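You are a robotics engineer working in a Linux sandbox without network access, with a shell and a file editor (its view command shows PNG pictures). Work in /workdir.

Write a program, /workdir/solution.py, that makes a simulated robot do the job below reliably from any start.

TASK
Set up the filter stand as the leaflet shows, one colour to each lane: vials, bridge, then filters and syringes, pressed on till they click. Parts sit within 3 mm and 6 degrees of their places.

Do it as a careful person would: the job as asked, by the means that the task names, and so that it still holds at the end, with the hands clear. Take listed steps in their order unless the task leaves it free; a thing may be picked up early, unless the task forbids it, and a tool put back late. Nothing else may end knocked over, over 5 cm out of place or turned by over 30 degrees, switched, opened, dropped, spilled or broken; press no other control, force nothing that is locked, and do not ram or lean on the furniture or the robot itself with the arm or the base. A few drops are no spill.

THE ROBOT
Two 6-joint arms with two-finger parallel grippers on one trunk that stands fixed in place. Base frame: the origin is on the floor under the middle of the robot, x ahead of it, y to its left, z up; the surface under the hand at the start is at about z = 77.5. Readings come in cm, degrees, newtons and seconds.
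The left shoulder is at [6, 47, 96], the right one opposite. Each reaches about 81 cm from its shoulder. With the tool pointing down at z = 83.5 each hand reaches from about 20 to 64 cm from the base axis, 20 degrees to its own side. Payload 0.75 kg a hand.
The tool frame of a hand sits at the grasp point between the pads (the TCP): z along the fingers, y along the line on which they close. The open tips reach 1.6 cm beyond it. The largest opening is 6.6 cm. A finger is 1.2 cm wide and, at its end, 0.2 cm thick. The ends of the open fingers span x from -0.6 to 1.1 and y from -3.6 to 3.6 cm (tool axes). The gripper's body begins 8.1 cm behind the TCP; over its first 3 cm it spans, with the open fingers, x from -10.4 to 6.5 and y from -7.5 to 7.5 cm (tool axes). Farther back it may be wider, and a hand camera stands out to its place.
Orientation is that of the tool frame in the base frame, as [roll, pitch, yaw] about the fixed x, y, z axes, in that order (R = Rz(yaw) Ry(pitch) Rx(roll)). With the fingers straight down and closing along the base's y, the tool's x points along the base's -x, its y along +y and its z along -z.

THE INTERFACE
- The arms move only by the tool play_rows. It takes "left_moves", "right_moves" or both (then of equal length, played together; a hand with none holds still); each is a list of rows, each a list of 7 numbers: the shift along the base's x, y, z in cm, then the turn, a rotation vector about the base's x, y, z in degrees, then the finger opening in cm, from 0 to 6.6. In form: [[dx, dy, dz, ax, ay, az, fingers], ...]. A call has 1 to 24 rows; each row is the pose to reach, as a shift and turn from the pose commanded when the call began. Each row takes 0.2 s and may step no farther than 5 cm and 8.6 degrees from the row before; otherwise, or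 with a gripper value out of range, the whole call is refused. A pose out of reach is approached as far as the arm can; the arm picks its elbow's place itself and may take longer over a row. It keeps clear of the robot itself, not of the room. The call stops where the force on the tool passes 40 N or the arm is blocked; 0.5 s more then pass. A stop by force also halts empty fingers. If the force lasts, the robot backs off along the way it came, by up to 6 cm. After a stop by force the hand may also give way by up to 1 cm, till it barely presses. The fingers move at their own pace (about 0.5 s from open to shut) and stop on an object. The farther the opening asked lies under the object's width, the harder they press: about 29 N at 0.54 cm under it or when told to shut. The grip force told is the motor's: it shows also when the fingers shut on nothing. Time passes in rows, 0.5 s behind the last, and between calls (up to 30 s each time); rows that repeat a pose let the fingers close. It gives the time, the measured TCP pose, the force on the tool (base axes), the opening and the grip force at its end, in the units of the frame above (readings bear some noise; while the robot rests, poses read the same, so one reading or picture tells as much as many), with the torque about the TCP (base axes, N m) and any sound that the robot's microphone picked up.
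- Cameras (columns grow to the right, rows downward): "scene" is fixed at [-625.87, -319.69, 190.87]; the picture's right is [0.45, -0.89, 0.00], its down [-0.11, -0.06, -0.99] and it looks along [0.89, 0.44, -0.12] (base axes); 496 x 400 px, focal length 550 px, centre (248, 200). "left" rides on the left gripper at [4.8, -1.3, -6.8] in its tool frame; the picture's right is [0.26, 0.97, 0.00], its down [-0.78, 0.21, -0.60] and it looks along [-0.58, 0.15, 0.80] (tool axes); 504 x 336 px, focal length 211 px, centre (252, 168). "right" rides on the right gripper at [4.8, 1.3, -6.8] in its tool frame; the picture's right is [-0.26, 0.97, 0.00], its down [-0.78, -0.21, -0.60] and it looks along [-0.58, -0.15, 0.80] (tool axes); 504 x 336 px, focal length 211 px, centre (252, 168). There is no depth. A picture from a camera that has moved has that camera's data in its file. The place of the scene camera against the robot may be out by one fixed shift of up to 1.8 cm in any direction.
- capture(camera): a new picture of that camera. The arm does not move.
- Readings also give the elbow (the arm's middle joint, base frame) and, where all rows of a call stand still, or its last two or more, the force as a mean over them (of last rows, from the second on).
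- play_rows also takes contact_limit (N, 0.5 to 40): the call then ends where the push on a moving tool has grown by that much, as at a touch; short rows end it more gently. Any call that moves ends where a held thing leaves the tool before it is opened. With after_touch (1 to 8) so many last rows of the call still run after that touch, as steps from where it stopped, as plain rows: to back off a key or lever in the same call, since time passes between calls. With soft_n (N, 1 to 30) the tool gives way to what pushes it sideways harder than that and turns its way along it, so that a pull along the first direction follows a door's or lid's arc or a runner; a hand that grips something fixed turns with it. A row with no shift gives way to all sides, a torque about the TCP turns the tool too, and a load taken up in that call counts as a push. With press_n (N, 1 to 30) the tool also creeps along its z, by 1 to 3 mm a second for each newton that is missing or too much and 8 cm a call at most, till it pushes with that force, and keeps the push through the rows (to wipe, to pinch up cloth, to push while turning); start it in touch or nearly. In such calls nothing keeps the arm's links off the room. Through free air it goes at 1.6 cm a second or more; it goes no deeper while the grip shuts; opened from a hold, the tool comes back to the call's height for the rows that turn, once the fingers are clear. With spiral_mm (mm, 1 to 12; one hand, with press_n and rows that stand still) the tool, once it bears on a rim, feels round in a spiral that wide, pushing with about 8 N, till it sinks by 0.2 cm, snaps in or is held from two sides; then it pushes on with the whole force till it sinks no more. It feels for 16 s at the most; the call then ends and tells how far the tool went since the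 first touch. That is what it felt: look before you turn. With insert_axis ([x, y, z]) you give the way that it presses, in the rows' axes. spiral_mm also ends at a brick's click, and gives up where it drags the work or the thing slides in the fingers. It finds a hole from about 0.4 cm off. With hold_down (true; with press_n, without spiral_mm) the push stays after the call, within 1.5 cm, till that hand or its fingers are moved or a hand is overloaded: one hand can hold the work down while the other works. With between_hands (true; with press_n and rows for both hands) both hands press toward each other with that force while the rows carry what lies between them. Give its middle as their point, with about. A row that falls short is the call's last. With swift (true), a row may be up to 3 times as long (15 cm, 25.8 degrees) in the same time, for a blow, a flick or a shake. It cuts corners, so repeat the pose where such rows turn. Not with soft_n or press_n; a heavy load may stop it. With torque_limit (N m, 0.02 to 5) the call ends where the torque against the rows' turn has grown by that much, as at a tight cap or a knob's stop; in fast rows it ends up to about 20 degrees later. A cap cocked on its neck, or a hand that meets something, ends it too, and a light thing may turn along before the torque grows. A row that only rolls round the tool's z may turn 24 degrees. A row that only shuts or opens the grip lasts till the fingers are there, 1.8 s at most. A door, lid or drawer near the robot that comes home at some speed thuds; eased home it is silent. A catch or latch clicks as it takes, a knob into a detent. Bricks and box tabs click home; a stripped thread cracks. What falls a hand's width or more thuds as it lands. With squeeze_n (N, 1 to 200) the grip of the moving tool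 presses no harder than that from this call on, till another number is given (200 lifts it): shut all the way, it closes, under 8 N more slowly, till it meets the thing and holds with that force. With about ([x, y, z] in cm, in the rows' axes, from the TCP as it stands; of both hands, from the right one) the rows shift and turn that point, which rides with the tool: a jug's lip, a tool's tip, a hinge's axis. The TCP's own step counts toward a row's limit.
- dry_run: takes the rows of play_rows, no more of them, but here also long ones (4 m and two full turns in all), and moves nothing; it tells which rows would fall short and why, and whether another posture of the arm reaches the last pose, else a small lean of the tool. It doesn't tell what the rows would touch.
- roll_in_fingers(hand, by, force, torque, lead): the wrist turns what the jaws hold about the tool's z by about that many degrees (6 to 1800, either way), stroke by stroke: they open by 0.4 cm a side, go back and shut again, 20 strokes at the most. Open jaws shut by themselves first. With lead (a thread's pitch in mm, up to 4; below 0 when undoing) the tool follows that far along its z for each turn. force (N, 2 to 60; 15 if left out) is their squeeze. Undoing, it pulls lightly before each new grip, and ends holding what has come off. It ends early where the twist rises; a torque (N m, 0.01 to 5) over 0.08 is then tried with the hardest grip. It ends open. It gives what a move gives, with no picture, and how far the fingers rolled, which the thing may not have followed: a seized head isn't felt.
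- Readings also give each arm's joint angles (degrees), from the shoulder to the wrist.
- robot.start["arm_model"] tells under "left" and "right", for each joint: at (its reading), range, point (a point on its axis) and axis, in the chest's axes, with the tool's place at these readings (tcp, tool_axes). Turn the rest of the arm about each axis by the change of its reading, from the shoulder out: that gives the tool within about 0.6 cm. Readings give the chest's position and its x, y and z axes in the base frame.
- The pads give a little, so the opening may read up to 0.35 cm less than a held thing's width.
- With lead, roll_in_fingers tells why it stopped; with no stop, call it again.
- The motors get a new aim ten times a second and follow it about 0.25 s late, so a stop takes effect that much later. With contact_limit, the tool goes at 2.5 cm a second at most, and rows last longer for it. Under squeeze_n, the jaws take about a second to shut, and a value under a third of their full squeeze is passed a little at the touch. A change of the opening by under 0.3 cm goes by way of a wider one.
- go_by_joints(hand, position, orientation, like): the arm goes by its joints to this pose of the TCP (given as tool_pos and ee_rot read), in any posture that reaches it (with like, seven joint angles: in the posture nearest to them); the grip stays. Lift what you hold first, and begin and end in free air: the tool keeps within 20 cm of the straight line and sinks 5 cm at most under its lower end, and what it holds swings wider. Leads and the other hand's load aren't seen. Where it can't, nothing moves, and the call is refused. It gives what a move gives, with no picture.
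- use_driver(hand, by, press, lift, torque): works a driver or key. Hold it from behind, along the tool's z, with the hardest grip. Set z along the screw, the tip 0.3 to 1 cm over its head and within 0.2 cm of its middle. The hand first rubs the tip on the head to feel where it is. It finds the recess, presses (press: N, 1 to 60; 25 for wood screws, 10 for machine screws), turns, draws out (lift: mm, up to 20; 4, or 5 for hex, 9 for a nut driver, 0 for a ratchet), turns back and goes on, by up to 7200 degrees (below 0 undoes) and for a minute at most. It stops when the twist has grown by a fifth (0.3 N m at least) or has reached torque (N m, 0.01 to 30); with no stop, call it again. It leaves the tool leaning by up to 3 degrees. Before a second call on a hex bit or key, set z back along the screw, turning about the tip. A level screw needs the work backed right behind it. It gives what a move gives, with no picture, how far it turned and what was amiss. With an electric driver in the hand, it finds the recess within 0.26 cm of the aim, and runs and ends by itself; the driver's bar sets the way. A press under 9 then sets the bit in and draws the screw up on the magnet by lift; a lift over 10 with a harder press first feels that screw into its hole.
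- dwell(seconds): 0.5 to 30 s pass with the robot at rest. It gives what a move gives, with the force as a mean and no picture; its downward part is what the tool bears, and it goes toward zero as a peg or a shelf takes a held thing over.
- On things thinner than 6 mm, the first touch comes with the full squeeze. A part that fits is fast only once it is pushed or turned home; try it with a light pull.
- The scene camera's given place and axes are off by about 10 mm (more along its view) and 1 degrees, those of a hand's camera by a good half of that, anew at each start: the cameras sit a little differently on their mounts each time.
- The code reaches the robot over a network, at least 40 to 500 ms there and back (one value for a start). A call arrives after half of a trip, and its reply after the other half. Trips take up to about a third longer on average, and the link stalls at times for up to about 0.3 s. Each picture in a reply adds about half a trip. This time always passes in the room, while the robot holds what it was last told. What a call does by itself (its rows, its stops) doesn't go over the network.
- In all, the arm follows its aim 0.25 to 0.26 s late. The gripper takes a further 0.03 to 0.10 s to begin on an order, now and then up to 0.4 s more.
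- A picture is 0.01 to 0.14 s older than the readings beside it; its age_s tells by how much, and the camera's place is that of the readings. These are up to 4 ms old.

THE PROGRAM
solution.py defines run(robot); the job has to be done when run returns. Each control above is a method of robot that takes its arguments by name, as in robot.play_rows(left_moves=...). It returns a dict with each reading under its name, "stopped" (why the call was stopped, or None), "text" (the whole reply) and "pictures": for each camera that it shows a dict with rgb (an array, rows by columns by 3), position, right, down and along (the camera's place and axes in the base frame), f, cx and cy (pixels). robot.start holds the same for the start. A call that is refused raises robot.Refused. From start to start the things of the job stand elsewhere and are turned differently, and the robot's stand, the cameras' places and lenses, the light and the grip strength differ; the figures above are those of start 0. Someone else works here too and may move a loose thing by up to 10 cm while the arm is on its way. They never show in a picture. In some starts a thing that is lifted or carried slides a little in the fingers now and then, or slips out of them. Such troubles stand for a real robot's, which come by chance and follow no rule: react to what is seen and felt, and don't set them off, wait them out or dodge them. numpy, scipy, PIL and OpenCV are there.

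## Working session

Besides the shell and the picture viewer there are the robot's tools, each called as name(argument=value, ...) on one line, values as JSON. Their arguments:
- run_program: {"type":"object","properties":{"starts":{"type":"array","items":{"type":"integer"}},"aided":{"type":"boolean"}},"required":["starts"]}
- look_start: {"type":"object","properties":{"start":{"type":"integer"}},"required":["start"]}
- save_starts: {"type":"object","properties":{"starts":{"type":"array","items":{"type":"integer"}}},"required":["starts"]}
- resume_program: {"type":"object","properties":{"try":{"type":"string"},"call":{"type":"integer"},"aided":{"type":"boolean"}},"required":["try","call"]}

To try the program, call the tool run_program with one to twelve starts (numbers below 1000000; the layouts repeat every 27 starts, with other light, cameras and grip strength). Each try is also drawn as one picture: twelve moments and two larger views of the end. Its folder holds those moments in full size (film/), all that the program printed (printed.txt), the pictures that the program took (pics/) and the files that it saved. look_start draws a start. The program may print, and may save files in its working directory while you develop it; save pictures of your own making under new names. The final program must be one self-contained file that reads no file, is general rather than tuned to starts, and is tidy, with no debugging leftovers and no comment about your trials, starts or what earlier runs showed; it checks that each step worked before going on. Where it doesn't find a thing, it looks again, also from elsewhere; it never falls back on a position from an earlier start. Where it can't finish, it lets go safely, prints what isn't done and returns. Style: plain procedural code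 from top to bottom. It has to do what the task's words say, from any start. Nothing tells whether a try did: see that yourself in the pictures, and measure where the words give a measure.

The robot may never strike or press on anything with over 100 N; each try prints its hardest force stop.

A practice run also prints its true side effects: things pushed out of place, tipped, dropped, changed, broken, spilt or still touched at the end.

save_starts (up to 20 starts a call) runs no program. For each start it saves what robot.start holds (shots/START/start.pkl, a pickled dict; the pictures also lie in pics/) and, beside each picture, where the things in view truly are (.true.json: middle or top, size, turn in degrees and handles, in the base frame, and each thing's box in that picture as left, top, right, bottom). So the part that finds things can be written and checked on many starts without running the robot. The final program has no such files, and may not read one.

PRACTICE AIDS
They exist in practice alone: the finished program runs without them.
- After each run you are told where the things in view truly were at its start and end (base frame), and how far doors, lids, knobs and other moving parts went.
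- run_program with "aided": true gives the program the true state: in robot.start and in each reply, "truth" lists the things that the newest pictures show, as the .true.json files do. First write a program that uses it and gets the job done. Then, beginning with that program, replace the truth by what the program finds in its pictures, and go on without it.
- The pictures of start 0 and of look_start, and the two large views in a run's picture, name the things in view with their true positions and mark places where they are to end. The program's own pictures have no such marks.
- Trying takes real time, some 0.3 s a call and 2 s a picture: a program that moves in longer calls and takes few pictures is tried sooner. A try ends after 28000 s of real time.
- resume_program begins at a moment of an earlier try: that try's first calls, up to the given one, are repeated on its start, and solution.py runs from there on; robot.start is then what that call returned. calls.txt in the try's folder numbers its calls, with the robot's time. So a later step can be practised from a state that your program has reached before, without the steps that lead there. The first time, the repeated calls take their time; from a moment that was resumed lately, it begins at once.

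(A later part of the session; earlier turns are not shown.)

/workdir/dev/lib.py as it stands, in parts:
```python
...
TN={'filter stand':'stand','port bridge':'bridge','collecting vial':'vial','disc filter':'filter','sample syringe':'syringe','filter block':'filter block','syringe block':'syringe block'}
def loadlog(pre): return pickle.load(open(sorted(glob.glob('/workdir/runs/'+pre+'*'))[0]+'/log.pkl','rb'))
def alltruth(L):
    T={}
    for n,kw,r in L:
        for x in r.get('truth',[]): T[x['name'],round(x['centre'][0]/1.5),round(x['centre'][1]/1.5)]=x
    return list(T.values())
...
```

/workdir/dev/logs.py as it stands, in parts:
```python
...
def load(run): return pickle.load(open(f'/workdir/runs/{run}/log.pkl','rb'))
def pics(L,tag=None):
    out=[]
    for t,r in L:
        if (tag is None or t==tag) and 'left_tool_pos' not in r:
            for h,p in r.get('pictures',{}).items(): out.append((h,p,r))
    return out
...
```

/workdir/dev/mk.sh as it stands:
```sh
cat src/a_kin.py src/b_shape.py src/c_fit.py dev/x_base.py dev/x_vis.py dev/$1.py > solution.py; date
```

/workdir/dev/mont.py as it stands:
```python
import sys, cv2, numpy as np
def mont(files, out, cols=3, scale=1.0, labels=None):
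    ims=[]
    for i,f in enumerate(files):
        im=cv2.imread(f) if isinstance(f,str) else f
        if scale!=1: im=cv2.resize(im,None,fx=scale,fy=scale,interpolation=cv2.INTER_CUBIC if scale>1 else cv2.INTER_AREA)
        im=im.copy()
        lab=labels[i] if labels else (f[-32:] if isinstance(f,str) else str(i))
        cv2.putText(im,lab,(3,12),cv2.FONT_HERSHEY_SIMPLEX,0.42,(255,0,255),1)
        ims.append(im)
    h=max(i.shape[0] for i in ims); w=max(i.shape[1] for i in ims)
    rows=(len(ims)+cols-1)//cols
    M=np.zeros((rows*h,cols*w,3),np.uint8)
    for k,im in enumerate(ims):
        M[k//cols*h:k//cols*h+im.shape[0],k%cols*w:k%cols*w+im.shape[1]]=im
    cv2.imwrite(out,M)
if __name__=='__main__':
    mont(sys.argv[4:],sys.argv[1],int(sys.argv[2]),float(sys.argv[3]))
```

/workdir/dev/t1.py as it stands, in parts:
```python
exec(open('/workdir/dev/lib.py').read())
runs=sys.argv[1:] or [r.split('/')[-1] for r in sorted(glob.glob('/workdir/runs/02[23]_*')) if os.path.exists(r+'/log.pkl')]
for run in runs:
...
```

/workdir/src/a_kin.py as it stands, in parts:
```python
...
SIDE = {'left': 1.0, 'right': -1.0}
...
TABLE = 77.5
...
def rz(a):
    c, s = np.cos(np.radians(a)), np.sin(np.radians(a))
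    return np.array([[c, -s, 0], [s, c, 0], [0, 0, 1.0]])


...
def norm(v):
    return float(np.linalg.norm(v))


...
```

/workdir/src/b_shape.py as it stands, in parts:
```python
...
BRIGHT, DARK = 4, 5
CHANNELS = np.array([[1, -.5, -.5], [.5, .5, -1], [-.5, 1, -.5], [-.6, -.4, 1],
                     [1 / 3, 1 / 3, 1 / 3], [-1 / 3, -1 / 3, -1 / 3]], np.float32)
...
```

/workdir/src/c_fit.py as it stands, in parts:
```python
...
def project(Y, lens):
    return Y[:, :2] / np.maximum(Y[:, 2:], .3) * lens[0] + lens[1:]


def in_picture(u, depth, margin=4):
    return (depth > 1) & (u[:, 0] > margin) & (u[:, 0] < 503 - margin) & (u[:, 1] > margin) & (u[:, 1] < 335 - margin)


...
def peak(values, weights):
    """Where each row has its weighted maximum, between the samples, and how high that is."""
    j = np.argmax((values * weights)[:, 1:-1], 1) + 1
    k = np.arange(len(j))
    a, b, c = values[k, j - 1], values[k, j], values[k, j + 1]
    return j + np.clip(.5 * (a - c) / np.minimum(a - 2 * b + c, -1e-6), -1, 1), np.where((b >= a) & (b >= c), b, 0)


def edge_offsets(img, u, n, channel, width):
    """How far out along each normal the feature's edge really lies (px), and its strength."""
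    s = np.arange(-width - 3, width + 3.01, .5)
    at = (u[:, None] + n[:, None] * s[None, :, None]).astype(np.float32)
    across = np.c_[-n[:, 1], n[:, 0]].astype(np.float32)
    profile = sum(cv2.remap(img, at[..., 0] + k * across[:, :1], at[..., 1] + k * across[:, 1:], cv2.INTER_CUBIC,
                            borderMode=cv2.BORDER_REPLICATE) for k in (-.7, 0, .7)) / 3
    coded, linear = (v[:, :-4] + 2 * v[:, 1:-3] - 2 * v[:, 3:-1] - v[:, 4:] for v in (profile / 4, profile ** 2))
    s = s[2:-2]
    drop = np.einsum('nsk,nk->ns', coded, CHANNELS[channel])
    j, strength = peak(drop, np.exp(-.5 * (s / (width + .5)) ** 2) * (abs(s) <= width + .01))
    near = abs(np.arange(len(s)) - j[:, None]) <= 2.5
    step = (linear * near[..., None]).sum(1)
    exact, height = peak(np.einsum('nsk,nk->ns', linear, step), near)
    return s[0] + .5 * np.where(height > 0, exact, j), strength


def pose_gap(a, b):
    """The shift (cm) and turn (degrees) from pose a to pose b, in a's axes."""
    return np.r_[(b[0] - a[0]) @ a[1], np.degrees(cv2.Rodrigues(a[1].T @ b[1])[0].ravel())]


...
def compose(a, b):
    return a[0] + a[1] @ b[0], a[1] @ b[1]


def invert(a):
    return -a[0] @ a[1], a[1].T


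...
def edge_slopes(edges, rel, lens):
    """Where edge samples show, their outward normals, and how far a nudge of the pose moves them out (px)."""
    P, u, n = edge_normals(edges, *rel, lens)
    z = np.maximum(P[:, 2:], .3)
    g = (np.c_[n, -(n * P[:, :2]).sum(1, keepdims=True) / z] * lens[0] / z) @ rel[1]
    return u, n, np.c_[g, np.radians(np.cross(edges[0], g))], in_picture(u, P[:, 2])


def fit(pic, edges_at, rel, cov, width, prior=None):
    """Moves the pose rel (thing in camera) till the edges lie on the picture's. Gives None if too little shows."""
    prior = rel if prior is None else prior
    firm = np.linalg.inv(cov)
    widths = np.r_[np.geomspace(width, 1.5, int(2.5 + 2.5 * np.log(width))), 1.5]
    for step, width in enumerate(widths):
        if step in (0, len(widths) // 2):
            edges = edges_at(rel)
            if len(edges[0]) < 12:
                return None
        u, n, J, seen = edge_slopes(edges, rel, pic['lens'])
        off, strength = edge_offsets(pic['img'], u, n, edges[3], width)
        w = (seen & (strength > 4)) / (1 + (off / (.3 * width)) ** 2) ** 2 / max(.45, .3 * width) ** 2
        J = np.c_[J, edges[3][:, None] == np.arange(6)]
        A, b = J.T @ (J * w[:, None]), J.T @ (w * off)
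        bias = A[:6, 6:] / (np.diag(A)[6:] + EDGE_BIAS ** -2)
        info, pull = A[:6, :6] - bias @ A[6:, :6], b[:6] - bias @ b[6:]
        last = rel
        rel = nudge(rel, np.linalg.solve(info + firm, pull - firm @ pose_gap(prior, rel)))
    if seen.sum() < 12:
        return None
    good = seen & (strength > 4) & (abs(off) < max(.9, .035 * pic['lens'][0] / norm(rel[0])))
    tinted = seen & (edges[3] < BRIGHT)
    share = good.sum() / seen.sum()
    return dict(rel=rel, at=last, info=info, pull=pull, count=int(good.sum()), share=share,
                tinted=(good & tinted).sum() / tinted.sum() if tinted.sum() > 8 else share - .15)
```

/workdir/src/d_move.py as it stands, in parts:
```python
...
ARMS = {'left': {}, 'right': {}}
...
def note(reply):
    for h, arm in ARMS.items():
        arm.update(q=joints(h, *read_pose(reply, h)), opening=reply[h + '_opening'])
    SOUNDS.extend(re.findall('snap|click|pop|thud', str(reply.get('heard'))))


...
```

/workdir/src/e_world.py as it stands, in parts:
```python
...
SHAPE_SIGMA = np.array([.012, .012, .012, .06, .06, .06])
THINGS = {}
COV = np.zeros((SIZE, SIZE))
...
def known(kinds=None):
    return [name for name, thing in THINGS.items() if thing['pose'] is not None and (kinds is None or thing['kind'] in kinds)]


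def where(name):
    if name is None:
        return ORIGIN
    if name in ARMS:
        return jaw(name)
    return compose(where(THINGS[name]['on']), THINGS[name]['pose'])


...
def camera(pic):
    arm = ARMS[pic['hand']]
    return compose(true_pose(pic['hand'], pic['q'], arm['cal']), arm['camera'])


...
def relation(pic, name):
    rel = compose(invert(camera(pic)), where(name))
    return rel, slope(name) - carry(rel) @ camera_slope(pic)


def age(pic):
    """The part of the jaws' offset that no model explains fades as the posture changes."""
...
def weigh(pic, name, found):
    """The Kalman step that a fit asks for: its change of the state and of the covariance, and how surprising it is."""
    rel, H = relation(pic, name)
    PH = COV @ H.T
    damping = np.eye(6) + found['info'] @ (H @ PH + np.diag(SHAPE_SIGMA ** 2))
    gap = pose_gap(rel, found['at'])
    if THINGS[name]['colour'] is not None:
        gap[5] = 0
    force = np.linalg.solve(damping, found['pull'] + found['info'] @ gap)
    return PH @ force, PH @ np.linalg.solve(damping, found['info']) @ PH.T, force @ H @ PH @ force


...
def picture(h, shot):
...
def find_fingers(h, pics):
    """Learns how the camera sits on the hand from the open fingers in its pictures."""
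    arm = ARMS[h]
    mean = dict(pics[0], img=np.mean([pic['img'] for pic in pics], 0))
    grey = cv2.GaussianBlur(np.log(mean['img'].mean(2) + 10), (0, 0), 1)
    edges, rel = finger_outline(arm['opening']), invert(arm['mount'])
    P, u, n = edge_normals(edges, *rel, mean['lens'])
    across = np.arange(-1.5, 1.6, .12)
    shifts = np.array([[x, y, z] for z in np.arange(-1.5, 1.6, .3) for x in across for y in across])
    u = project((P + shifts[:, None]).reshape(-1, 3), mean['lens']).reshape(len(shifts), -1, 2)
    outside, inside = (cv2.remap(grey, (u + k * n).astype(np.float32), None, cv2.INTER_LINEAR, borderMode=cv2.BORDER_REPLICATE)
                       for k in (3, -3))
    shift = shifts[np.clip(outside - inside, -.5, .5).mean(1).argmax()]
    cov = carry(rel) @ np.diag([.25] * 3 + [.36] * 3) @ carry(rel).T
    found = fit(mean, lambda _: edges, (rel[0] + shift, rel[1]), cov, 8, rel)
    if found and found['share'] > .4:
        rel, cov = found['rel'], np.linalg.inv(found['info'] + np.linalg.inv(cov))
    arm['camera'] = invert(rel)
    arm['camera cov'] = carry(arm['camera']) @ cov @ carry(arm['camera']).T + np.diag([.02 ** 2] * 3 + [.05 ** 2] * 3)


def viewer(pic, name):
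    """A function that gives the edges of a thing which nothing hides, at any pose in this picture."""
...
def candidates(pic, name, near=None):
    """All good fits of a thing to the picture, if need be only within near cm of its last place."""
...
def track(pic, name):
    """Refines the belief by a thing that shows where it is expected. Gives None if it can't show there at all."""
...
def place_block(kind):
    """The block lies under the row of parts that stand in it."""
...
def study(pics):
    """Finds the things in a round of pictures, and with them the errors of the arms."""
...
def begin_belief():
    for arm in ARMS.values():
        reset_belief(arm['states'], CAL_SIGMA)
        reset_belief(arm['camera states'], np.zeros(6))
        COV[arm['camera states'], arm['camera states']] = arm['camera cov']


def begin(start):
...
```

```bash
cd /workdir; cat > dev/t3.py <<'E'
exec(open('/workdir/dev/lib.py').read())
c0=convincing; w0=weigh; R=[]
for run in sys.argv[1:]:
    L=loadlog(run); COV[:]=0; begin(L[0][2]); pics=[]
    for n,kw,r in L[1:]:
        if n=='capture': pics.append(picture(kw['camera'],r['pictures'][kw['camera']])); pics[-1]['k']=len(pics)-1
        else: note(r)
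    for h in ARMS: find_fingers(h,[p for p in pics if p['hand']==h])
    begin_belief(); convincing=c0; weigh=w0; study(pics)
    for k in('filter','syringe'): place_block(k)
    last={}
    def convincing(f): last.update(f=f,s=-1); return c0(f)
    def weigh(*a): o=w0(*a); last['s']=o[2]; return o
    for pic in pics:
        age(pic); s=''
        for name in known():
            if track(pic,name) is False:
                f=last['f']; s+=' | %s d%.0f '%(name,norm(relation(pic,name)[0][0]))+('none' if f is None else '%d %.2f %.2f s%.0f'%(f['count'],f['share'],f['tinted'],last['s']))
        if s: print(run[-2:],pic['k'],s)
E
python3 dev/t3.py 023_start35 023_start31 022_start37
```

```text
35 7  | yellow syringe d54 51 0.57 0.57 s-1 | green syringe d53 28 0.57 0.57 s-1 | blue syringe d53 41 0.46 0.46 s-1
35 8  | green syringe d51 43 0.48 0.48 s-1
35 9  | yellow syringe d59 49 0.58 0.58 s-1 | green syringe d53 49 0.54 0.54 s-1 | blue syringe d56 49 0.54 0.54 s-1 | filter block d49 22 0.69 0.54 s-1
35 10  | green vial d44 38 0.54 0.54 s-1
35 11  | green vial d44 37 0.53 0.53 s-1 | red filter d44 46 0.55 0.55 s-1 | green filter d41 43 0.52 0.52 s-1 | blue filter d47 48 0.58 0.58 s-1 | red syringe d57 54 0.60 0.60 s-1 | yellow syringe d54 47 0.52 0.52 s-1 | green syringe d47 33 0.52 0.52 s-1 | syringe block d52 31 0.66 0.51 s-1
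35 12  | yellow filter d50 26 0.51 0.51 s-1 | blue filter d47 26 0.53 0.53 s-1 | red syringe d57 47 0.53 0.53 s-1 | yellow syringe d54 53 0.59 0.59 s-1 | green syringe d46 51 0.57 0.57 s-1
35 13  | blue vial d73 20 0.38 0.38 s-1
31 0  | blue vial d62 36 0.55 0.55 s-1
31 1  | red vial d55 41 0.57 0.57 s-1 | blue vial d61 22 0.43 0.43 s-1
31 3  | red syringe d65 45 0.53 0.53 s-1 | yellow syringe d61 51 0.59 0.59 s-1 | green syringe d53 53 0.59 0.59 s-1 | blue syringe d57 44 0.49 0.49 s-1 | filter block d51 26 0.74 0.59 s-1
31 4  | red filter d50 10 0.36 0.36 s-1 | green filter d46 37 0.45 0.45 s-1
31 6  | bridge d54 59 0.73 0.55 s-1 | green vial d64 35 0.49 0.49 s-1 | green syringe d78 54 0.60 0.60 s-1
31 7  | green filter d46 17 0.52 0.52 s-1 | blue syringe d55 29 0.57 0.57 s-1
31 8  | green filter d41 50 0.60 0.60 s-1 | red syringe d55 53 0.59 0.59 s-1
31 10  | green filter d38 42 0.49 0.49 s-1
31 11  | red filter d35 51 0.59 0.59 s-1 | yellow filter d41 45 0.55 0.55 s-1 | green filter d34 48 0.56 0.56 s-1
31 12  | yellow filter d40 38 0.46 0.46 s-1
31 13  | green vial d81 41 0.57 0.57 s-1 | blue vial d93 42 0.60 0.60 s-1
37 0  | green filter d54 17 0.49 0.49 s-1
37 1  | stand d40 179 0.76 0.54 s-1
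37 2  | stand d42 173 0.73 0.51 s-1 | green filter d40 49 0.59 0.59 s-1
37 3  | blue syringe d46 47 0.59 0.59 s-1
37 4  | yellow filter d42 49 0.58 0.58 s-1 | filter block d41 51 0.75 0.60 s-1
37 7  | yellow vial d55 17 0.68 0.68 s-1
37 8  | red filter d54 46 0.57 0.57 s-1 | yellow filter d46 47 0.57 0.57 s-1 | green filter d58 19 0.42 0.42 s-1 | blue filter d50 44 0.54 0.54 s-1
37 9  | yellow syringe d48 28 0.57 0.57 s-1 | green syringe d51 53 0.59 0.59 s-1 | blue syringe d50 54 0.60 0.60 s-1
37 10  | green filter d42 11 0.46 0.46 s-1 | blue filter d38 25 0.53 0.53 s-1 | filter block d40 37 0.74 0.59 s-1
37 11  | red syringe d43 52 0.58 0.58 s-1 | yellow syringe d43 52 0.58 0.58 s-1 | blue syringe d43 51 0.57 0.57 s-1
37 12  | stand d53 116 0.82 0.59 s-1 | red filter d38 50 0.58 0.58 s-1 | red syringe d46 52 0.58 0.58 s-1 | yellow syringe d45 53 0.59 0.59 s-1 | green syringe d44 49 0.55 0.55 s-1 | blue syringe d44 46 0.51 0.51 s-1 | filter block d39 21 0.58 0.43 s-1
37 13  | blue vial d82 11 0.41 0.41 s-1 | green syringe d35 41 0.46 0.46 s-1 | blue syringe d34 52 0.58 0.58 s-1
37 14  | green syringe d38 53 0.59 0.59 s-1
37 15  | yellow vial d85 40 0.56 0.56 s-1 | green filter d58 45 0.55 0.55 s-1 | filter block d53 45 0.69 0.54 s-1
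```

```bash
cd /workdir; python3 - <<'E'
s=open('src/e_world.py').read()
old=s[s.index("    damping = np.eye(6) + found"):s.index("    force = np.linalg.solve(damping")]
new='''    gap = pose_gap(rel, found['at'])
    if THINGS[name]['colour'] is not None:
        gap[5] = 0
    doubt = SHAPE_SIGMA + np.radians(norm(gap[3:])) * np.repeat([norm(gap[:3]), norm(gap[3:])], 3)
    damping = np.eye(6) + found['info'] @ (H @ PH + np.diag(doubt ** 2))
'''
s=s.replace(old,new)
s=s.replace("across = np.arange(-1.5, 1.6, .12)","across = np.arange(-1.8, 1.85, .12)").replace("for z in np.arange(-1.5, 1.6, .3)","for z in np.arange(-2.7, 2.8, .3)").replace("np.diag([.25] * 3 + [.36] * 3)","np.diag([.3, .3, .8, .36, .36, .36])")
open('src/e_world.py','w').write(s)
E
cat > dev/t4.py <<'E'
exec(open('/workdir/dev/lib.py').read())
runs=[r.split('/')[-1] for r in sorted(glob.glob('/workdir/runs/02[23]_*')) if os.path.exists(r+'/log.pkl')]
OUT=[]
for run in runs:
    L=loadlog(run); COV[:]=0; begin(L[0][2]); pics=[]
    for n,kw,r in L[1:]:
        if n=='capture': pics.append(picture(kw['camera'],r['pictures'][kw['camera']]))
        else: note(r)
    for h in ARMS: find_fingers(h,[p for p in pics if p['hand']==h])
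    begin_belief(); study(pics)
    for k in('filter','syringe'): place_block(k)
    for pic in pics:
        age(pic)
        for name in known(): track(pic,name)
        for name in known():
            rel=relation(pic,name)[0]; E=viewer(pic,name)(rel)
            if len(E[0])>24:
                u,n,J,seen=edge_slopes(E,rel,pic['lens']); OUT.append((run,pic['hand'],THINGS[name]['kind'],pic['img'].astype(np.uint8) if 0 else id(pic),u,n,E,norm(rel[0])))
    pickle.dump(([o for o in OUT if o[0]==run],{id(p):p['img'].astype(np.uint8) for p in pics}),open('/tmp/e_%s.pkl'%run,'wb'))
    print(run,where('stand')[0],ARMS['left']['cal'][12:15],ARMS['right']['cal'][12:15])
E
python3 dev/t4.py
cat > dev/t5.py <<'E'
exec(open('/workdir/dev/lib.py').read())
def offs(img,u,n,ch,width,gam):
    s = np.arange(-width - 3, width + 3.01, .5)
    at = (u[:, None] + n[:, None] * s[None, :, None]).astype(np.float32)
    across = np.c_[-n[:, 1], n[:, 0]].astype(np.float32)
    profile = sum(cv2.remap(img, at[..., 0] + k * across[:, :1], at[..., 1] + k * across[:, 1:], cv2.INTER_CUBIC, borderMode=cv2.BORDER_REPLICATE) for k in (-.7, 0, .7)) / 3
    coded, linear = (v[:, :-4] + 2 * v[:, 1:-3] - 2 * v[:, 3:-1] - v[:, 4:] for v in (profile / 4, np.maximum(profile,0) ** gam))
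    s = s[2:-2]
    drop = np.einsum('nsk,nk->ns', coded, CHANNELS[ch])
    j, strength = peak(drop, np.exp(-.5 * (s / (width + .5)) ** 2) * (abs(s) <= width + .01))
    near = abs(np.arange(len(s)) - j[:, None]) <= 2.5
    step = (linear * near[..., None]).sum(1)
    exact, height = peak(np.einsum('nsk,nk->ns', linear, step), near)
    return s[0]+.5*j, s[0] + .5 * np.where(height > 0, exact, j), strength, height>0
for f in sorted(glob.glob('/tmp/e_*.pkl')):
    O,I=pickle.load(open(f,'rb'))
    for h in SIDE:
        s=f[-6:-4]+h[0]
        for kind,sel in(('stand',lambda E:E[3]==BRIGHT),('stand',lambda E:E[3]<4),('vial',lambda E:E[3]<4),('filter',lambda E:E[3]<4),('syringe',lambda E:E[3]<4)):
            R=[]
            for o in O:
                if o[1]==h and o[2]==kind and o[7]<55:
                    k=sel(o[6]); img=I[o[3]].astype(np.float32)
                    if k.sum(): a=offs(img,o[4][k],o[5][k],o[6][3][k],2.5,2); b=offs(img,o[4][k],o[5][k],o[6][3][k],2.5,1); R.append(np.c_[a[0],b[1],a[1],a[2],a[3]])
            if R:
                R=np.concatenate(R); g=R[R[:,3]>4]; s+=' |%s %5.2f %5.2f %5.2f st%2.0f ok%.2f'%(kind[:2],*np.median(g[:,:3],0),np.median(R[:,3]),((abs(R[:,2])<.9)&(R[:,3]>4)).mean())
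            else: s+=' |'+' '*32
        print(s)
E
python3 dev/t5.py
```

```text
022_start33 [58.33 18.83 77.47] [-0.13 -0.09 -0.26] [ 0.03  0.19 -0.24]
022_start37 [45.19 26.79 77.47] [-0.05  0.14 -0.08] [-0.17 -0.   -0.22]
023_start27 [59.08 15.82 77.48] [ 0.    0.15 -0.1 ] [-0.09 -0.16 -0.35]
023_start29 [57.54  2.29 77.47] [-0.11 -0.09 -0.19] [-0.01  0.19 -0.18]
023_start31 [50.77  8.35 77.48] [-0.08  0.03 -0.03] [-0.19  0.03 -0.22]
023_start34 [55.97  3.19 77.48] [-0.12  0.36 -0.1 ] [-0.21 -0.24 -0.23]
023_start35 [50.31 -9.11 77.48] [-0.1  -0.07 -0.2 ] [-0.01  0.14  0.08]
023_start38 [55.33 -7.13 77.48] [-0.13  0.21 -0.16] [-0.02 -0.08 -0.23]
023_start40 [51.37  1.55 77.46] [-0.21  0.23 -0.31] [-0.18 -0.04 -0.3 ]
023_start45 [43.77 26.09 77.45] [-0.2  -0.08 -0.07] [0.27 0.08 0.  ]
023_start49 [51.97 -2.47 77.48] [-0.3   0.22 -0.25] [-0.01 -0.01 -0.17]
023_start51 [58.82 22.04 77.46] [-0.16 -0.01 -0.18] [ 0.01 -0.06  0.04]
33l |st  0.10  0.10 -0.02 st103 ok0.98 |st -0.14 -0.08  0.06 st48 ok0.94 |vi -0.04 -0.04  0.01 st20 ok0.83 |fi -0.17 -0.10  0.02 st37 ok0.73 |sy -0.09 -0.03 -0.01 st26 ok0.78
33r |st  0.06  0.06 -0.01 st90 ok0.98 |st -0.10 -0.02  0.08 st44 ok0.99 |vi  0.01  0.11  0.06 st34 ok0.87 |fi -0.17 -0.09  0.00 st46 ok0.89 |sy -0.08 -0.01  0.01 st34 ok0.81
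37l |st  0.17  0.17 -0.01 st83 ok0.94 |st -0.22 -0.15  0.01 st41 ok0.89 |vi -0.07 -0.04 -0.03 st22 ok0.82 |fi -0.16 -0.14 -0.00 st29 ok0.73 |sy -0.06 -0.08 -0.01 st24 ok0.79
37r |st  0.52  0.52  0.17 st77 ok0.97 |st -0.39 -0.36 -0.15 st32 ok0.87 |                                 |fi -0.15 -0.25 -0.03 st27 ok0.78 |sy -0.08 -0.07 -0.06 st23 ok0.75
27l |st  0.31  0.31  0.06 st96 ok0.96 |st -0.23 -0.18  0.01 st42 ok0.87 |vi -0.02 -0.02  0.01 st20 ok0.80 |fi -0.21 -0.17 -0.02 st36 ok0.76 |sy -0.09 -0.11 -0.01 st25 ok0.82
27r |st  0.15  0.15  0.04 st98 ok0.96 |st -0.14 -0.10  0.03 st50 ok0.90 |                                 |fi -0.16 -0.08  0.04 st46 ok0.89 |sy -0.14 -0.04 -0.00 st34 ok0.82
29l |st  0.13  0.13  0.03 st77 ok0.97 |st -0.16 -0.14  0.01 st50 ok0.92 |vi -0.02 -0.03 -0.01 st26 ok0.83 |fi -0.30 -0.16 -0.02 st23 ok0.86 |sy -0.16 -0.12 -0.04 st22 ok0.87
29r |st  0.24  0.24  0.07 st82 ok0.94 |st -0.22 -0.24 -0.08 st42 ok0.89 |vi  0.03 -0.11 -0.06 st30 ok0.84 |fi -0.15 -0.22 -0.05 st38 ok0.78 |sy -0.06 -0.07 -0.07 st31 ok0.79
31l |st  0.46  0.46  0.12 st68 ok0.97 |st -0.45 -0.34 -0.07 st34 ok0.89 |vi -0.02  0.03  0.02 st18 ok0.78 |fi -0.07 -0.27 -0.03 st20 ok0.66 |sy -0.12 -0.15 -0.20 st16 ok0.69
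31r |st  0.20  0.20  0.03 st71 ok0.97 |st -0.23 -0.13  0.03 st46 ok0.87 |vi -0.05  0.23  0.10 st29 ok0.81 |fi -0.14 -0.17 -0.02 st30 ok0.76 |sy -0.12 -0.07 -0.09 st28 ok0.75
34l |st  0.11  0.11 -0.02 st75 ok0.96 |st -0.22 -0.09  0.06 st36 ok0.85 |vi -0.06 -0.04  0.04 st18 ok0.81 |                                 |                                
34r |st  0.16  0.16  0.01 st68 ok0.98 |st -0.31 -0.15  0.01 st35 ok0.81 |vi -0.05  0.09  0.03 st18 ok0.85 |fi -0.16 -0.18 -0.03 st27 ok0.75 |sy -0.17 -0.12 -0.09 st19 ok0.81
35l |st  0.06  0.06 -0.07 st101 ok0.97 |st -0.13 -0.04  0.07 st44 ok0.93 |vi -0.06 -0.04  0.04 st17 ok0.84 |                                 |                                
35r |st  0.42  0.42  0.08 st72 ok0.98 |st -0.43 -0.33 -0.05 st35 ok0.93 |vi -0.06 -0.03  0.08 st20 ok0.76 |fi -0.05 -0.24 -0.03 st26 ok0.76 |sy -0.09 -0.15 -0.12 st23 ok0.70
38l |st  0.18  0.18  0.04 st112 ok0.98 |st -0.14 -0.09  0.04 st51 ok0.95 |vi -0.01 -0.01  0.02 st21 ok0.83 |fi -0.13 -0.13 -0.02 st26 ok0.77 |                                
38r |st  0.19  0.19  0.04 st98 ok0.93 |st -0.16 -0.06  0.08 st51 ok0.93 |vi -0.05 -0.10 -0.03 st23 ok0.80 |fi -0.11 -0.10  0.01 st39 ok0.82 |sy -0.03 -0.01 -0.07 st33 ok0.81
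40l |st  0.22  0.22  0.03 st84 ok0.98 |st -0.24 -0.12  0.03 st35 ok0.86 |vi -0.05 -0.04 -0.01 st19 ok0.79 |fi -0.07 -0.17 -0.02 st22 ok0.77 |                                
40r |st  0.08  0.08 -0.02 st116 ok0.97 |st -0.09 -0.00  0.11 st47 ok0.98 |vi -0.06 -0.09 -0.09 st22 ok0.85 |fi -0.08 -0.08  0.02 st35 ok0.84 |sy -0.08 -0.05 -0.08 st30 ok0.79
45l |st  0.10  0.10 -0.00 st112 ok0.96 |st -0.12 -0.03  0.07 st50 ok0.97 |vi -0.05 -0.06 -0.05 st26 ok0.84 |fi -0.17 -0.05  0.04 st47 ok0.82 |sy -0.10 -0.02  0.04 st25 ok0.84
45r |st  0.08  0.08 -0.02 st109 ok0.99 |st -0.16 -0.05  0.04 st55 ok0.96 |vi -0.03 -0.07 -0.00 st28 ok0.81 |fi -0.16 -0.04  0.05 st50 ok0.90 |sy -0.11  0.01  0.03 st35 ok0.80
49l |st  0.22  0.22  0.05 st105 ok0.95 |st -0.20 -0.14  0.01 st43 ok0.88 |vi -0.05 -0.05  0.02 st22 ok0.82 |fi -0.14 -0.14  0.00 st23 ok0.74 |sy -0.13 -0.13 -0.10 st22 ok0.84
49r |st  0.20  0.20  0.02 st70 ok0.97 |st -0.30 -0.13  0.06 st36 ok0.83 |vi -0.10 -0.17 -0.07 st20 ok0.85 |fi -0.15 -0.16 -0.00 st28 ok0.75 |sy -0.08 -0.06 -0.07 st27 ok0.81
51l |st  0.08  0.08 -0.02 st121 ok0.98 |st -0.09 -0.02  0.08 st58 ok0.96 |vi  0.02  0.04  0.05 st31 ok0.87 |fi -0.13 -0.07  0.02 st38 ok0.82 |sy -0.10 -0.01 -0.03 st30 ok0.81
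51r |st  0.20  0.20  0.10 st71 ok0.98 |st -0.15 -0.20 -0.04 st41 ok0.92 |                                 |fi -0.17 -0.18 -0.01 st32 ok0.80 |sy -0.07 -0.07 -0.07 st31 ok0.79
```

```bash
cd /workdir; python3 - <<'E'
s=open('src/c_fit.py').read()
s=s.replace('''    """How far out along each normal the feature's edge really lies (px), and its strength."""''','''    """How far out along each normal the feature's edge lies (px), by its colour and by its light, and its strength."""''')
s=s.replace("    return s[0] + .5 * np.where(height > 0, exact, j), strength","    return s[0] + .5 * j, s[0] + .5 * np.where(height > 0, exact, j), strength")
s=s.replace("        off, strength = edge_offsets(","        rough, off, strength = edge_offsets(")
s=s.replace("(abs(off) < max(.9, .035 * pic['lens'][0] / norm(rel[0])))","(abs(rough) < max(1, .05 * pic['lens'][0] / norm(rel[0])))")
open('src/c_fit.py','w').write(s)
E
cat > dev/t6.py <<'E'
exec(open('/workdir/dev/lib.py').read())
runs=[r.split('/')[-1] for r in sorted(glob.glob('/workdir/runs/02[23]_*')) if os.path.exists(r+'/log.pkl')][::2]
R=[]; c0=convincing
for run in runs:
    L=loadlog(run); COV[:]=0; begin(L[0][2]); pics=[]
    for n,kw,r in L[1:]:
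        if n=='capture': pics.append(picture(kw['camera'],r['pictures'][kw['camera']]))
        else: note(r)
    for h in ARMS: find_fingers(h,[p for p in pics if p['hand']==h])
    convincing=c0; begin_belief(); study(pics)
    for k in('filter','syringe'): place_block(k)
    convincing=lambda f:f is not None
    for i,pic in enumerate(pics):
        for name in ['stand','bridge']+PARTS:
            for f in candidates(pic,name):
                R.append((THINGS[name]['kind'],norm(f['pose'][0]-where(name)[0])<2,f['tinted'],f['share'],f['count'],run,i,name,f['pose'][0]))
for k in('stand','bridge','vial','filter','syringe'):
    for t in(1,0):
        x=np.array([r[2] for r in R if r[0]==k and r[1]==t and r[4]>=18]); print(k,t,len(x),np.percentile(x,[0,5,25,50,75,95,100]) if len(x) else '')
for r in R:
    if not r[1] and r[2]>.6 and r[4]>=18: print(r)
E
python3 dev/t6.py | cut -c1-200
```

```text
stand 1 65 [0.46 0.56 0.73 0.79 0.89 0.97 1.  ]
stand 0 126 [0.   0.   0.05 0.09 0.15 0.45 0.72]
bridge 1 42 [0.36 0.67 0.89 0.96 0.98 1.   1.  ]
bridge 0 172 [0.   0.03 0.11 0.17 0.26 0.45 0.69]
vial 1 150 [0.34 0.6  0.69 0.74 0.81 0.88 0.95]
vial 0 103 [0.25 0.25 0.29 0.36 0.42 0.5  0.79]
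filter 1 137 [0.23 0.48 0.59 0.65 0.72 0.85 0.94]
filter 0 247 [0.22 0.23 0.28 0.32 0.39 0.5  0.77]
syringe 1 191 [0.52 0.61 0.72 0.78 0.83 0.9  0.93]
syringe 0 151 [0.2  0.2  0.21 0.22 0.25 0.41 0.84]
('stand', False, np.float64(0.7029411764705882), np.float64(0.8529411764705882), 29, '022_start33', 12, 'stand', array([ 58.67, -15.94,  77.46]))
('stand', False, np.float64(0.6416666666666666), np.float64(0.7916666666666666), 19, '023_start27', 9, 'stand', array([51.78, -7.4 , 77.5 ]))
('filter', False, np.float64(0.7741935483870968), np.float64(0.7741935483870968), 24, '023_start27', 10, 'red filter', array([28.31, 42.12, 78.49]))
('syringe', False, np.float64(0.84), np.float64(0.84), 21, '023_start27', 10, 'red syringe', array([27.72, 36.18, 78.3 ]))
('bridge', False, np.float64(0.6853932584269663), np.float64(0.572289156626506), 95, '023_start27', 13, 'bridge', array([58.8 , 11.78, 77.34]))
('stand', False, np.float64(0.7195652173913043), np.float64(0.8695652173913043), 20, '023_start31', 4, 'stand', array([34.6 , -0.19, 77.5 ]))
('filter', False, np.float64(0.71875), np.float64(0.71875), 23, '023_start35', 12, 'yellow filter', array([72.15, -5.58, 78.49]))
('filter', False, np.float64(0.7037037037037037), np.float64(0.7037037037037037), 19, '023_start40', 10, 'yellow filter', array([49.14, 30.37, 78.5 ]))
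('vial', False, np.float64(0.7894736842105263), np.float64(0.7894736842105263), 30, '023_start49', 1, 'yellow vial', array([84.08, 10.88, 77.52]))
('syringe', False, np.float64(0.675), np.float64(0.675), 27, '023_start49', 3, 'yellow syringe', array([51.52,  0.53, 78.31]))
('syringe', False, np.float64(0.8181818181818182), np.float64(0.8181818181818182), 18, '023_start49', 3, 'yellow syringe', array([76.  , 12.25, 78.3 ]))
('filter', False, np.float64(0.6176470588235294), np.float64(0.6176470588235294), 21, '023_start49', 10, 'yellow filter', array([32.78, 21.87, 78.49]))
('filter', False, np.float64(0.6666666666666666), np.float64(0.6666666666666666), 18, '023_start49', 13, 'green filter', array([52.24, 25.15, 78.49]))
```

```bash
cd /workdir; cat > dev/t7.py <<'E'
exec(open('/workdir/dev/lib.py').read())
L=loadlog(sys.argv[1]); begin(L[0][2]); pics=[]
for n,kw,r in L[1:]:
    if n=='capture': pics.append(picture(kw['camera'],r['pictures'][kw['camera']]))
    else: note(r)
for h in ARMS: find_fingers(h,[p for p in pics if p['hand']==h])
begin_belief(); study(pics)
T=alltruth(L); m=[x for x in T if x['name']=='monitor'][0]; print(m, [ (x['name'],x['centre']) for x in T if 'syringe' in x['name']], set(x['name'] for x in T))
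off=where('stand')[0]-np.r_[[x for x in T if x['name']=='filter stand'][0]['centre'][:2],TABLE]; print(off)
ims=[]
for k in map(int,sys.argv[2].split(',')):
    pic=pics[k]; im=cv2.resize(cv2.cvtColor(pic['img'].astype(np.uint8),cv2.COLOR_RGB2BGR),None,fx=2,fy=2); c=camera(pic)
    for y,col in((-9.5,(0,0,255)),(-4.75,(0,200,255)),(0,(0,255,0)),(4.75,(255,200,0)),(9.5,(255,0,0))):
        P=np.array([[-18,y,-18],[-18,y,18],[18,y,18],[18,y,-18],[-18,y,-18]])@rz(m['yaw']).T+m['centre']+off
        P=np.concatenate([np.linspace(a,b,60) for a,b in zip(P,P[1:])]); Y=(P-c[0])@c[1]
        for u in project(Y[Y[:,2]>1],pic['lens']):
            if abs(u).max()<2000: cv2.circle(im,(int(u[0]*2),int(u[1]*2)),1,col,-1)
    ims.append(cv2.rotate(im,cv2.ROTATE_180))
mont(ims,'/workdir/view/a.png',2,.8)
E
python3 dev/t7.py 022_start37 4,5,11,14
```

```text
{'name': 'monitor', 'centre': [49.4, -41.6, 95.5], 'size': [36.0, 19.0, 36.0], 'yaw': -102.0, 'tilt': 0, 'foot_top_z': [77.5, 113.5]} [('sample syringe', [55.6, -16.1, 84.4]), ('sample syringe', [54.6, -11.0, 84.4]), ('sample syringe', [52.7, -0.8, 84.4]), ('sample syringe', [53.7, -5.9, 84.4]), ('syringe block', [54.1, -8.5, 79.9])] {'collecting vial', 'filter block', 'sample syringe', 'filter stand', 'monitor', 'syringe block', 'vial tray', 'disc filter', 'port bridge'}
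[-0.66  0.28 -0.02]
```

View /workdir/view/a.png

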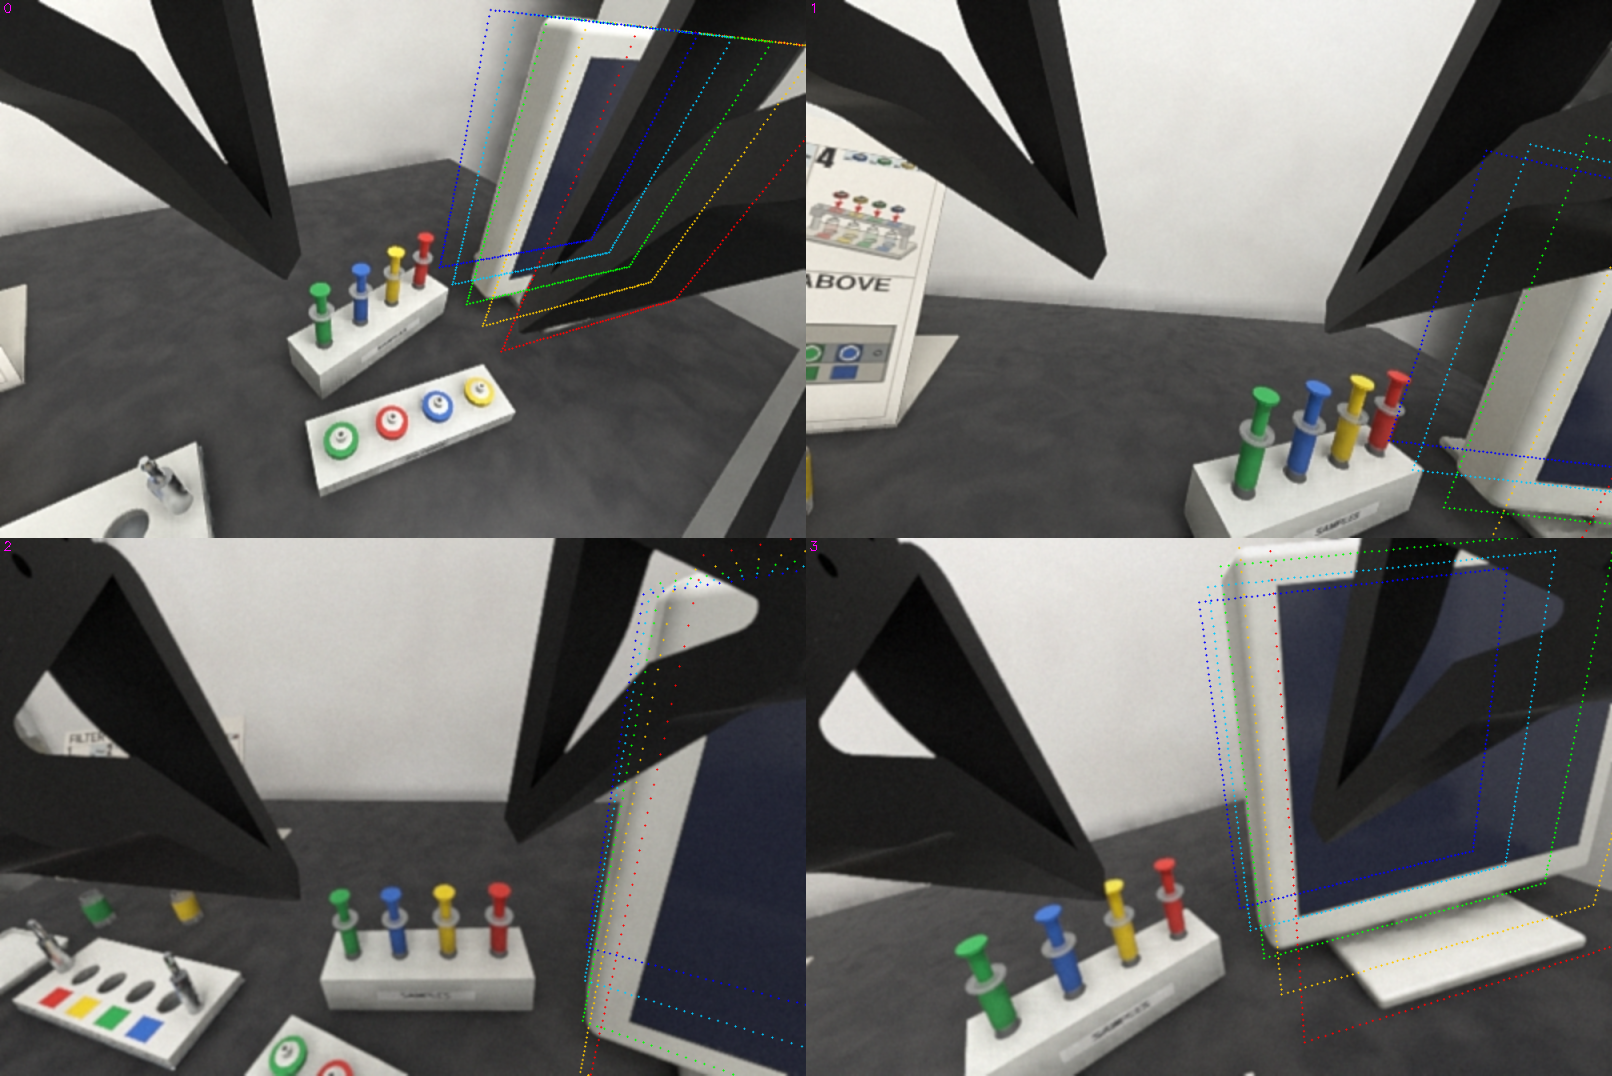

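```bash
cd /workdir; cat > dev/t8.py <<'E'
exec(open('/workdir/dev/lib.py').read())
from scipy.optimize import minimize
DATA=[]
for run in('022_start37','023_start51','023_start35','023_start31','023_start45','023_start49'):
    L=loadlog(run); COV[:]=0; begin(L[0][2]); pics=[]
    for n,kw,r in L[1:]:
        if n=='capture': pics.append(picture(kw['camera'],r['pictures'][kw['camera']]))
        else: note(r)
    for h in ARMS: find_fingers(h,[p for p in pics if p['hand']==h])
    begin_belief(); study(pics)
    T=alltruth(L); m=[x for x in T if x['name']=='monitor'][0]
    off=where('red syringe')[0]-np.r_[min([x for x in T if x['name']=='sample syringe'],key=lambda x:x['centre'][1])['centre'][:2],TABLE+.8]
    pose=(np.r_[m['centre'][:2],TABLE]+off,rz(m['yaw'])); S=[]
    for pic in pics:
        hue,sat,val=cv2.split(cv2.cvtColor(cv2.GaussianBlur(pic['img'],(0,0),1.5)/255,cv2.COLOR_RGB2HSV))
        rel=compose(invert(camera(pic)),pose); P=np.array([[x,-4.5,z] for x in np.linspace(-13,13,12) for z in np.linspace(9,31,12)])@rel[1].T+rel[0]; u=project(P,pic['lens']); u=u[in_picture(u,P[:,2])].astype(int)
        S.append(np.c_[hue[u[:,1],u[:,0]],sat[u[:,1],u[:,0]],val[u[:,1],u[:,0]]])
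        blue=(abs(hue-232)<25)&(sat>.18)&(val<.5)&(val>.1)
        DATA.append((cv2.GaussianBlur(np.where(blue,1.,np.where(val<.2,0,-1)).astype(np.float32),(0,0),1),rel,pic['lens']))
    S=np.concatenate(S); S=S[(S[:,0]>190)&(S[:,0]<280)&(S[:,1]>.1)]; print(run,m['centre'],len(S),np.percentile(S,[5,50,95],0).T.ravel())
def sc(v):
    a,y,z0,z1=v; s=0; t=np.linspace(0,1,25)
    for e,sg in((-.4,1),(.4,-1)):
        P=np.concatenate([np.c_[0*t+k*(a+e),0*t+y,z0+t*(z1-z0)] for k in(-1,1)]+[np.c_[(2*t-1)*a,0*t+y,0*t+z] for z in(z0-e,z1+e)])
        for M,rel,lens in DATA:
            Y=P@rel[1].T+rel[0]; u=project(Y,lens); u=u[in_picture(u,Y[:,2])].astype(np.float32)
            if len(u): s+=sg*cv2.remap(M,u[None],None,1).sum()
    return -s
r=minimize(sc,[15.7,-4.5,7,33.5],method='Nelder-Mead',options=dict(initial_simplex=np.array([15.7,-4.5,7,33.5])+np.r_[np.zeros((1,4)),np.eye(4)*.8])); print(r.x,r.fun)
E
python3 dev/t8.py; grep -n "vial" dev/x[3-9].py dev/z*.py | head -20
```

```text
022_start37 [49.4, -41.6, 95.5] 486 [229.12 231.5  234.14   0.16   0.31   0.33   0.2    0.24   0.29]
023_start51 [54.4, -46.6, 95.5] 557 [223.29 226.92 231.24   0.15   0.32   0.38   0.23   0.27   0.33]
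023_start35 [49.4, -76.6, 95.5] 101 [231.23 235.12 240.82   0.11   0.18   0.25   0.2    0.27   0.29]
023_start31 [59.4, -61.6, 95.5] 342 [222.91 226.31 234.93   0.16   0.3    0.37   0.22   0.26   0.3 ]
023_start45 [49.4, -41.6, 95.5] 469 [223.47 226.63 228.21   0.19   0.35   0.38   0.23   0.28   0.33]
023_start49 [54.4, -61.6, 95.5] 242 [233.89 237.01 253.31   0.13   0.21   0.28   0.18   0.21   0.25]
[15.03 -4.44  7.99 33.05] -2049.511474609375
dev/x4.py:5:        grasp(h,'vial',3,(np.array([34.7,14.3,77.5]),EYE),4.3,-50,35,4.8,.3)
dev/x4.py:9:        P=snap(h,'hover'); G['hold']=inhand(P,'vial',3,G['hold']); S=locate(P,'stand',0,S,(.3,.3,.2,.4,.4,1),[('vial',part(h))])
dev/x4.py:12:            p,R=jaw_for(up(S,z),-45,35); r=line(h,p,R,.2,'z %.1f'%z); print('   vial in stand',compose(invert(S),part(h))[0],truth(r,'vial',p))
dev/x4.py:13:        P=snap(h,'in'); inhand(P,'vial',3,G['hold'])
dev/x4.py:14:        r=grip(h,4.); print(truth(r,'vial',p)); p,R=now(h); line(h,p-2*R[:,2]+[0,0,7],R); P=snap(h,'after'); locate(P,'vial',3,up(S,.6),(.3,.3,.5,2,2,.01),[('stand',S)]);locate(P,'stand',0,S,(.3,.3,.2,.4,.4,1),[('vial',up(S,.6))]); print(truth(LOG[-1][1],'vial',p))
dev/x4.py:20:        P=snap(h,'hover'); G['hold']=inhand(P,'bridge',0,G['hold'],(.3,.3,.3,2,2,2)); S=locate(P,'stand',0,S,(.4,.4,.2,.4,.4,1),[('bridge',part(h)),('vial',up(S,.6))])
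```

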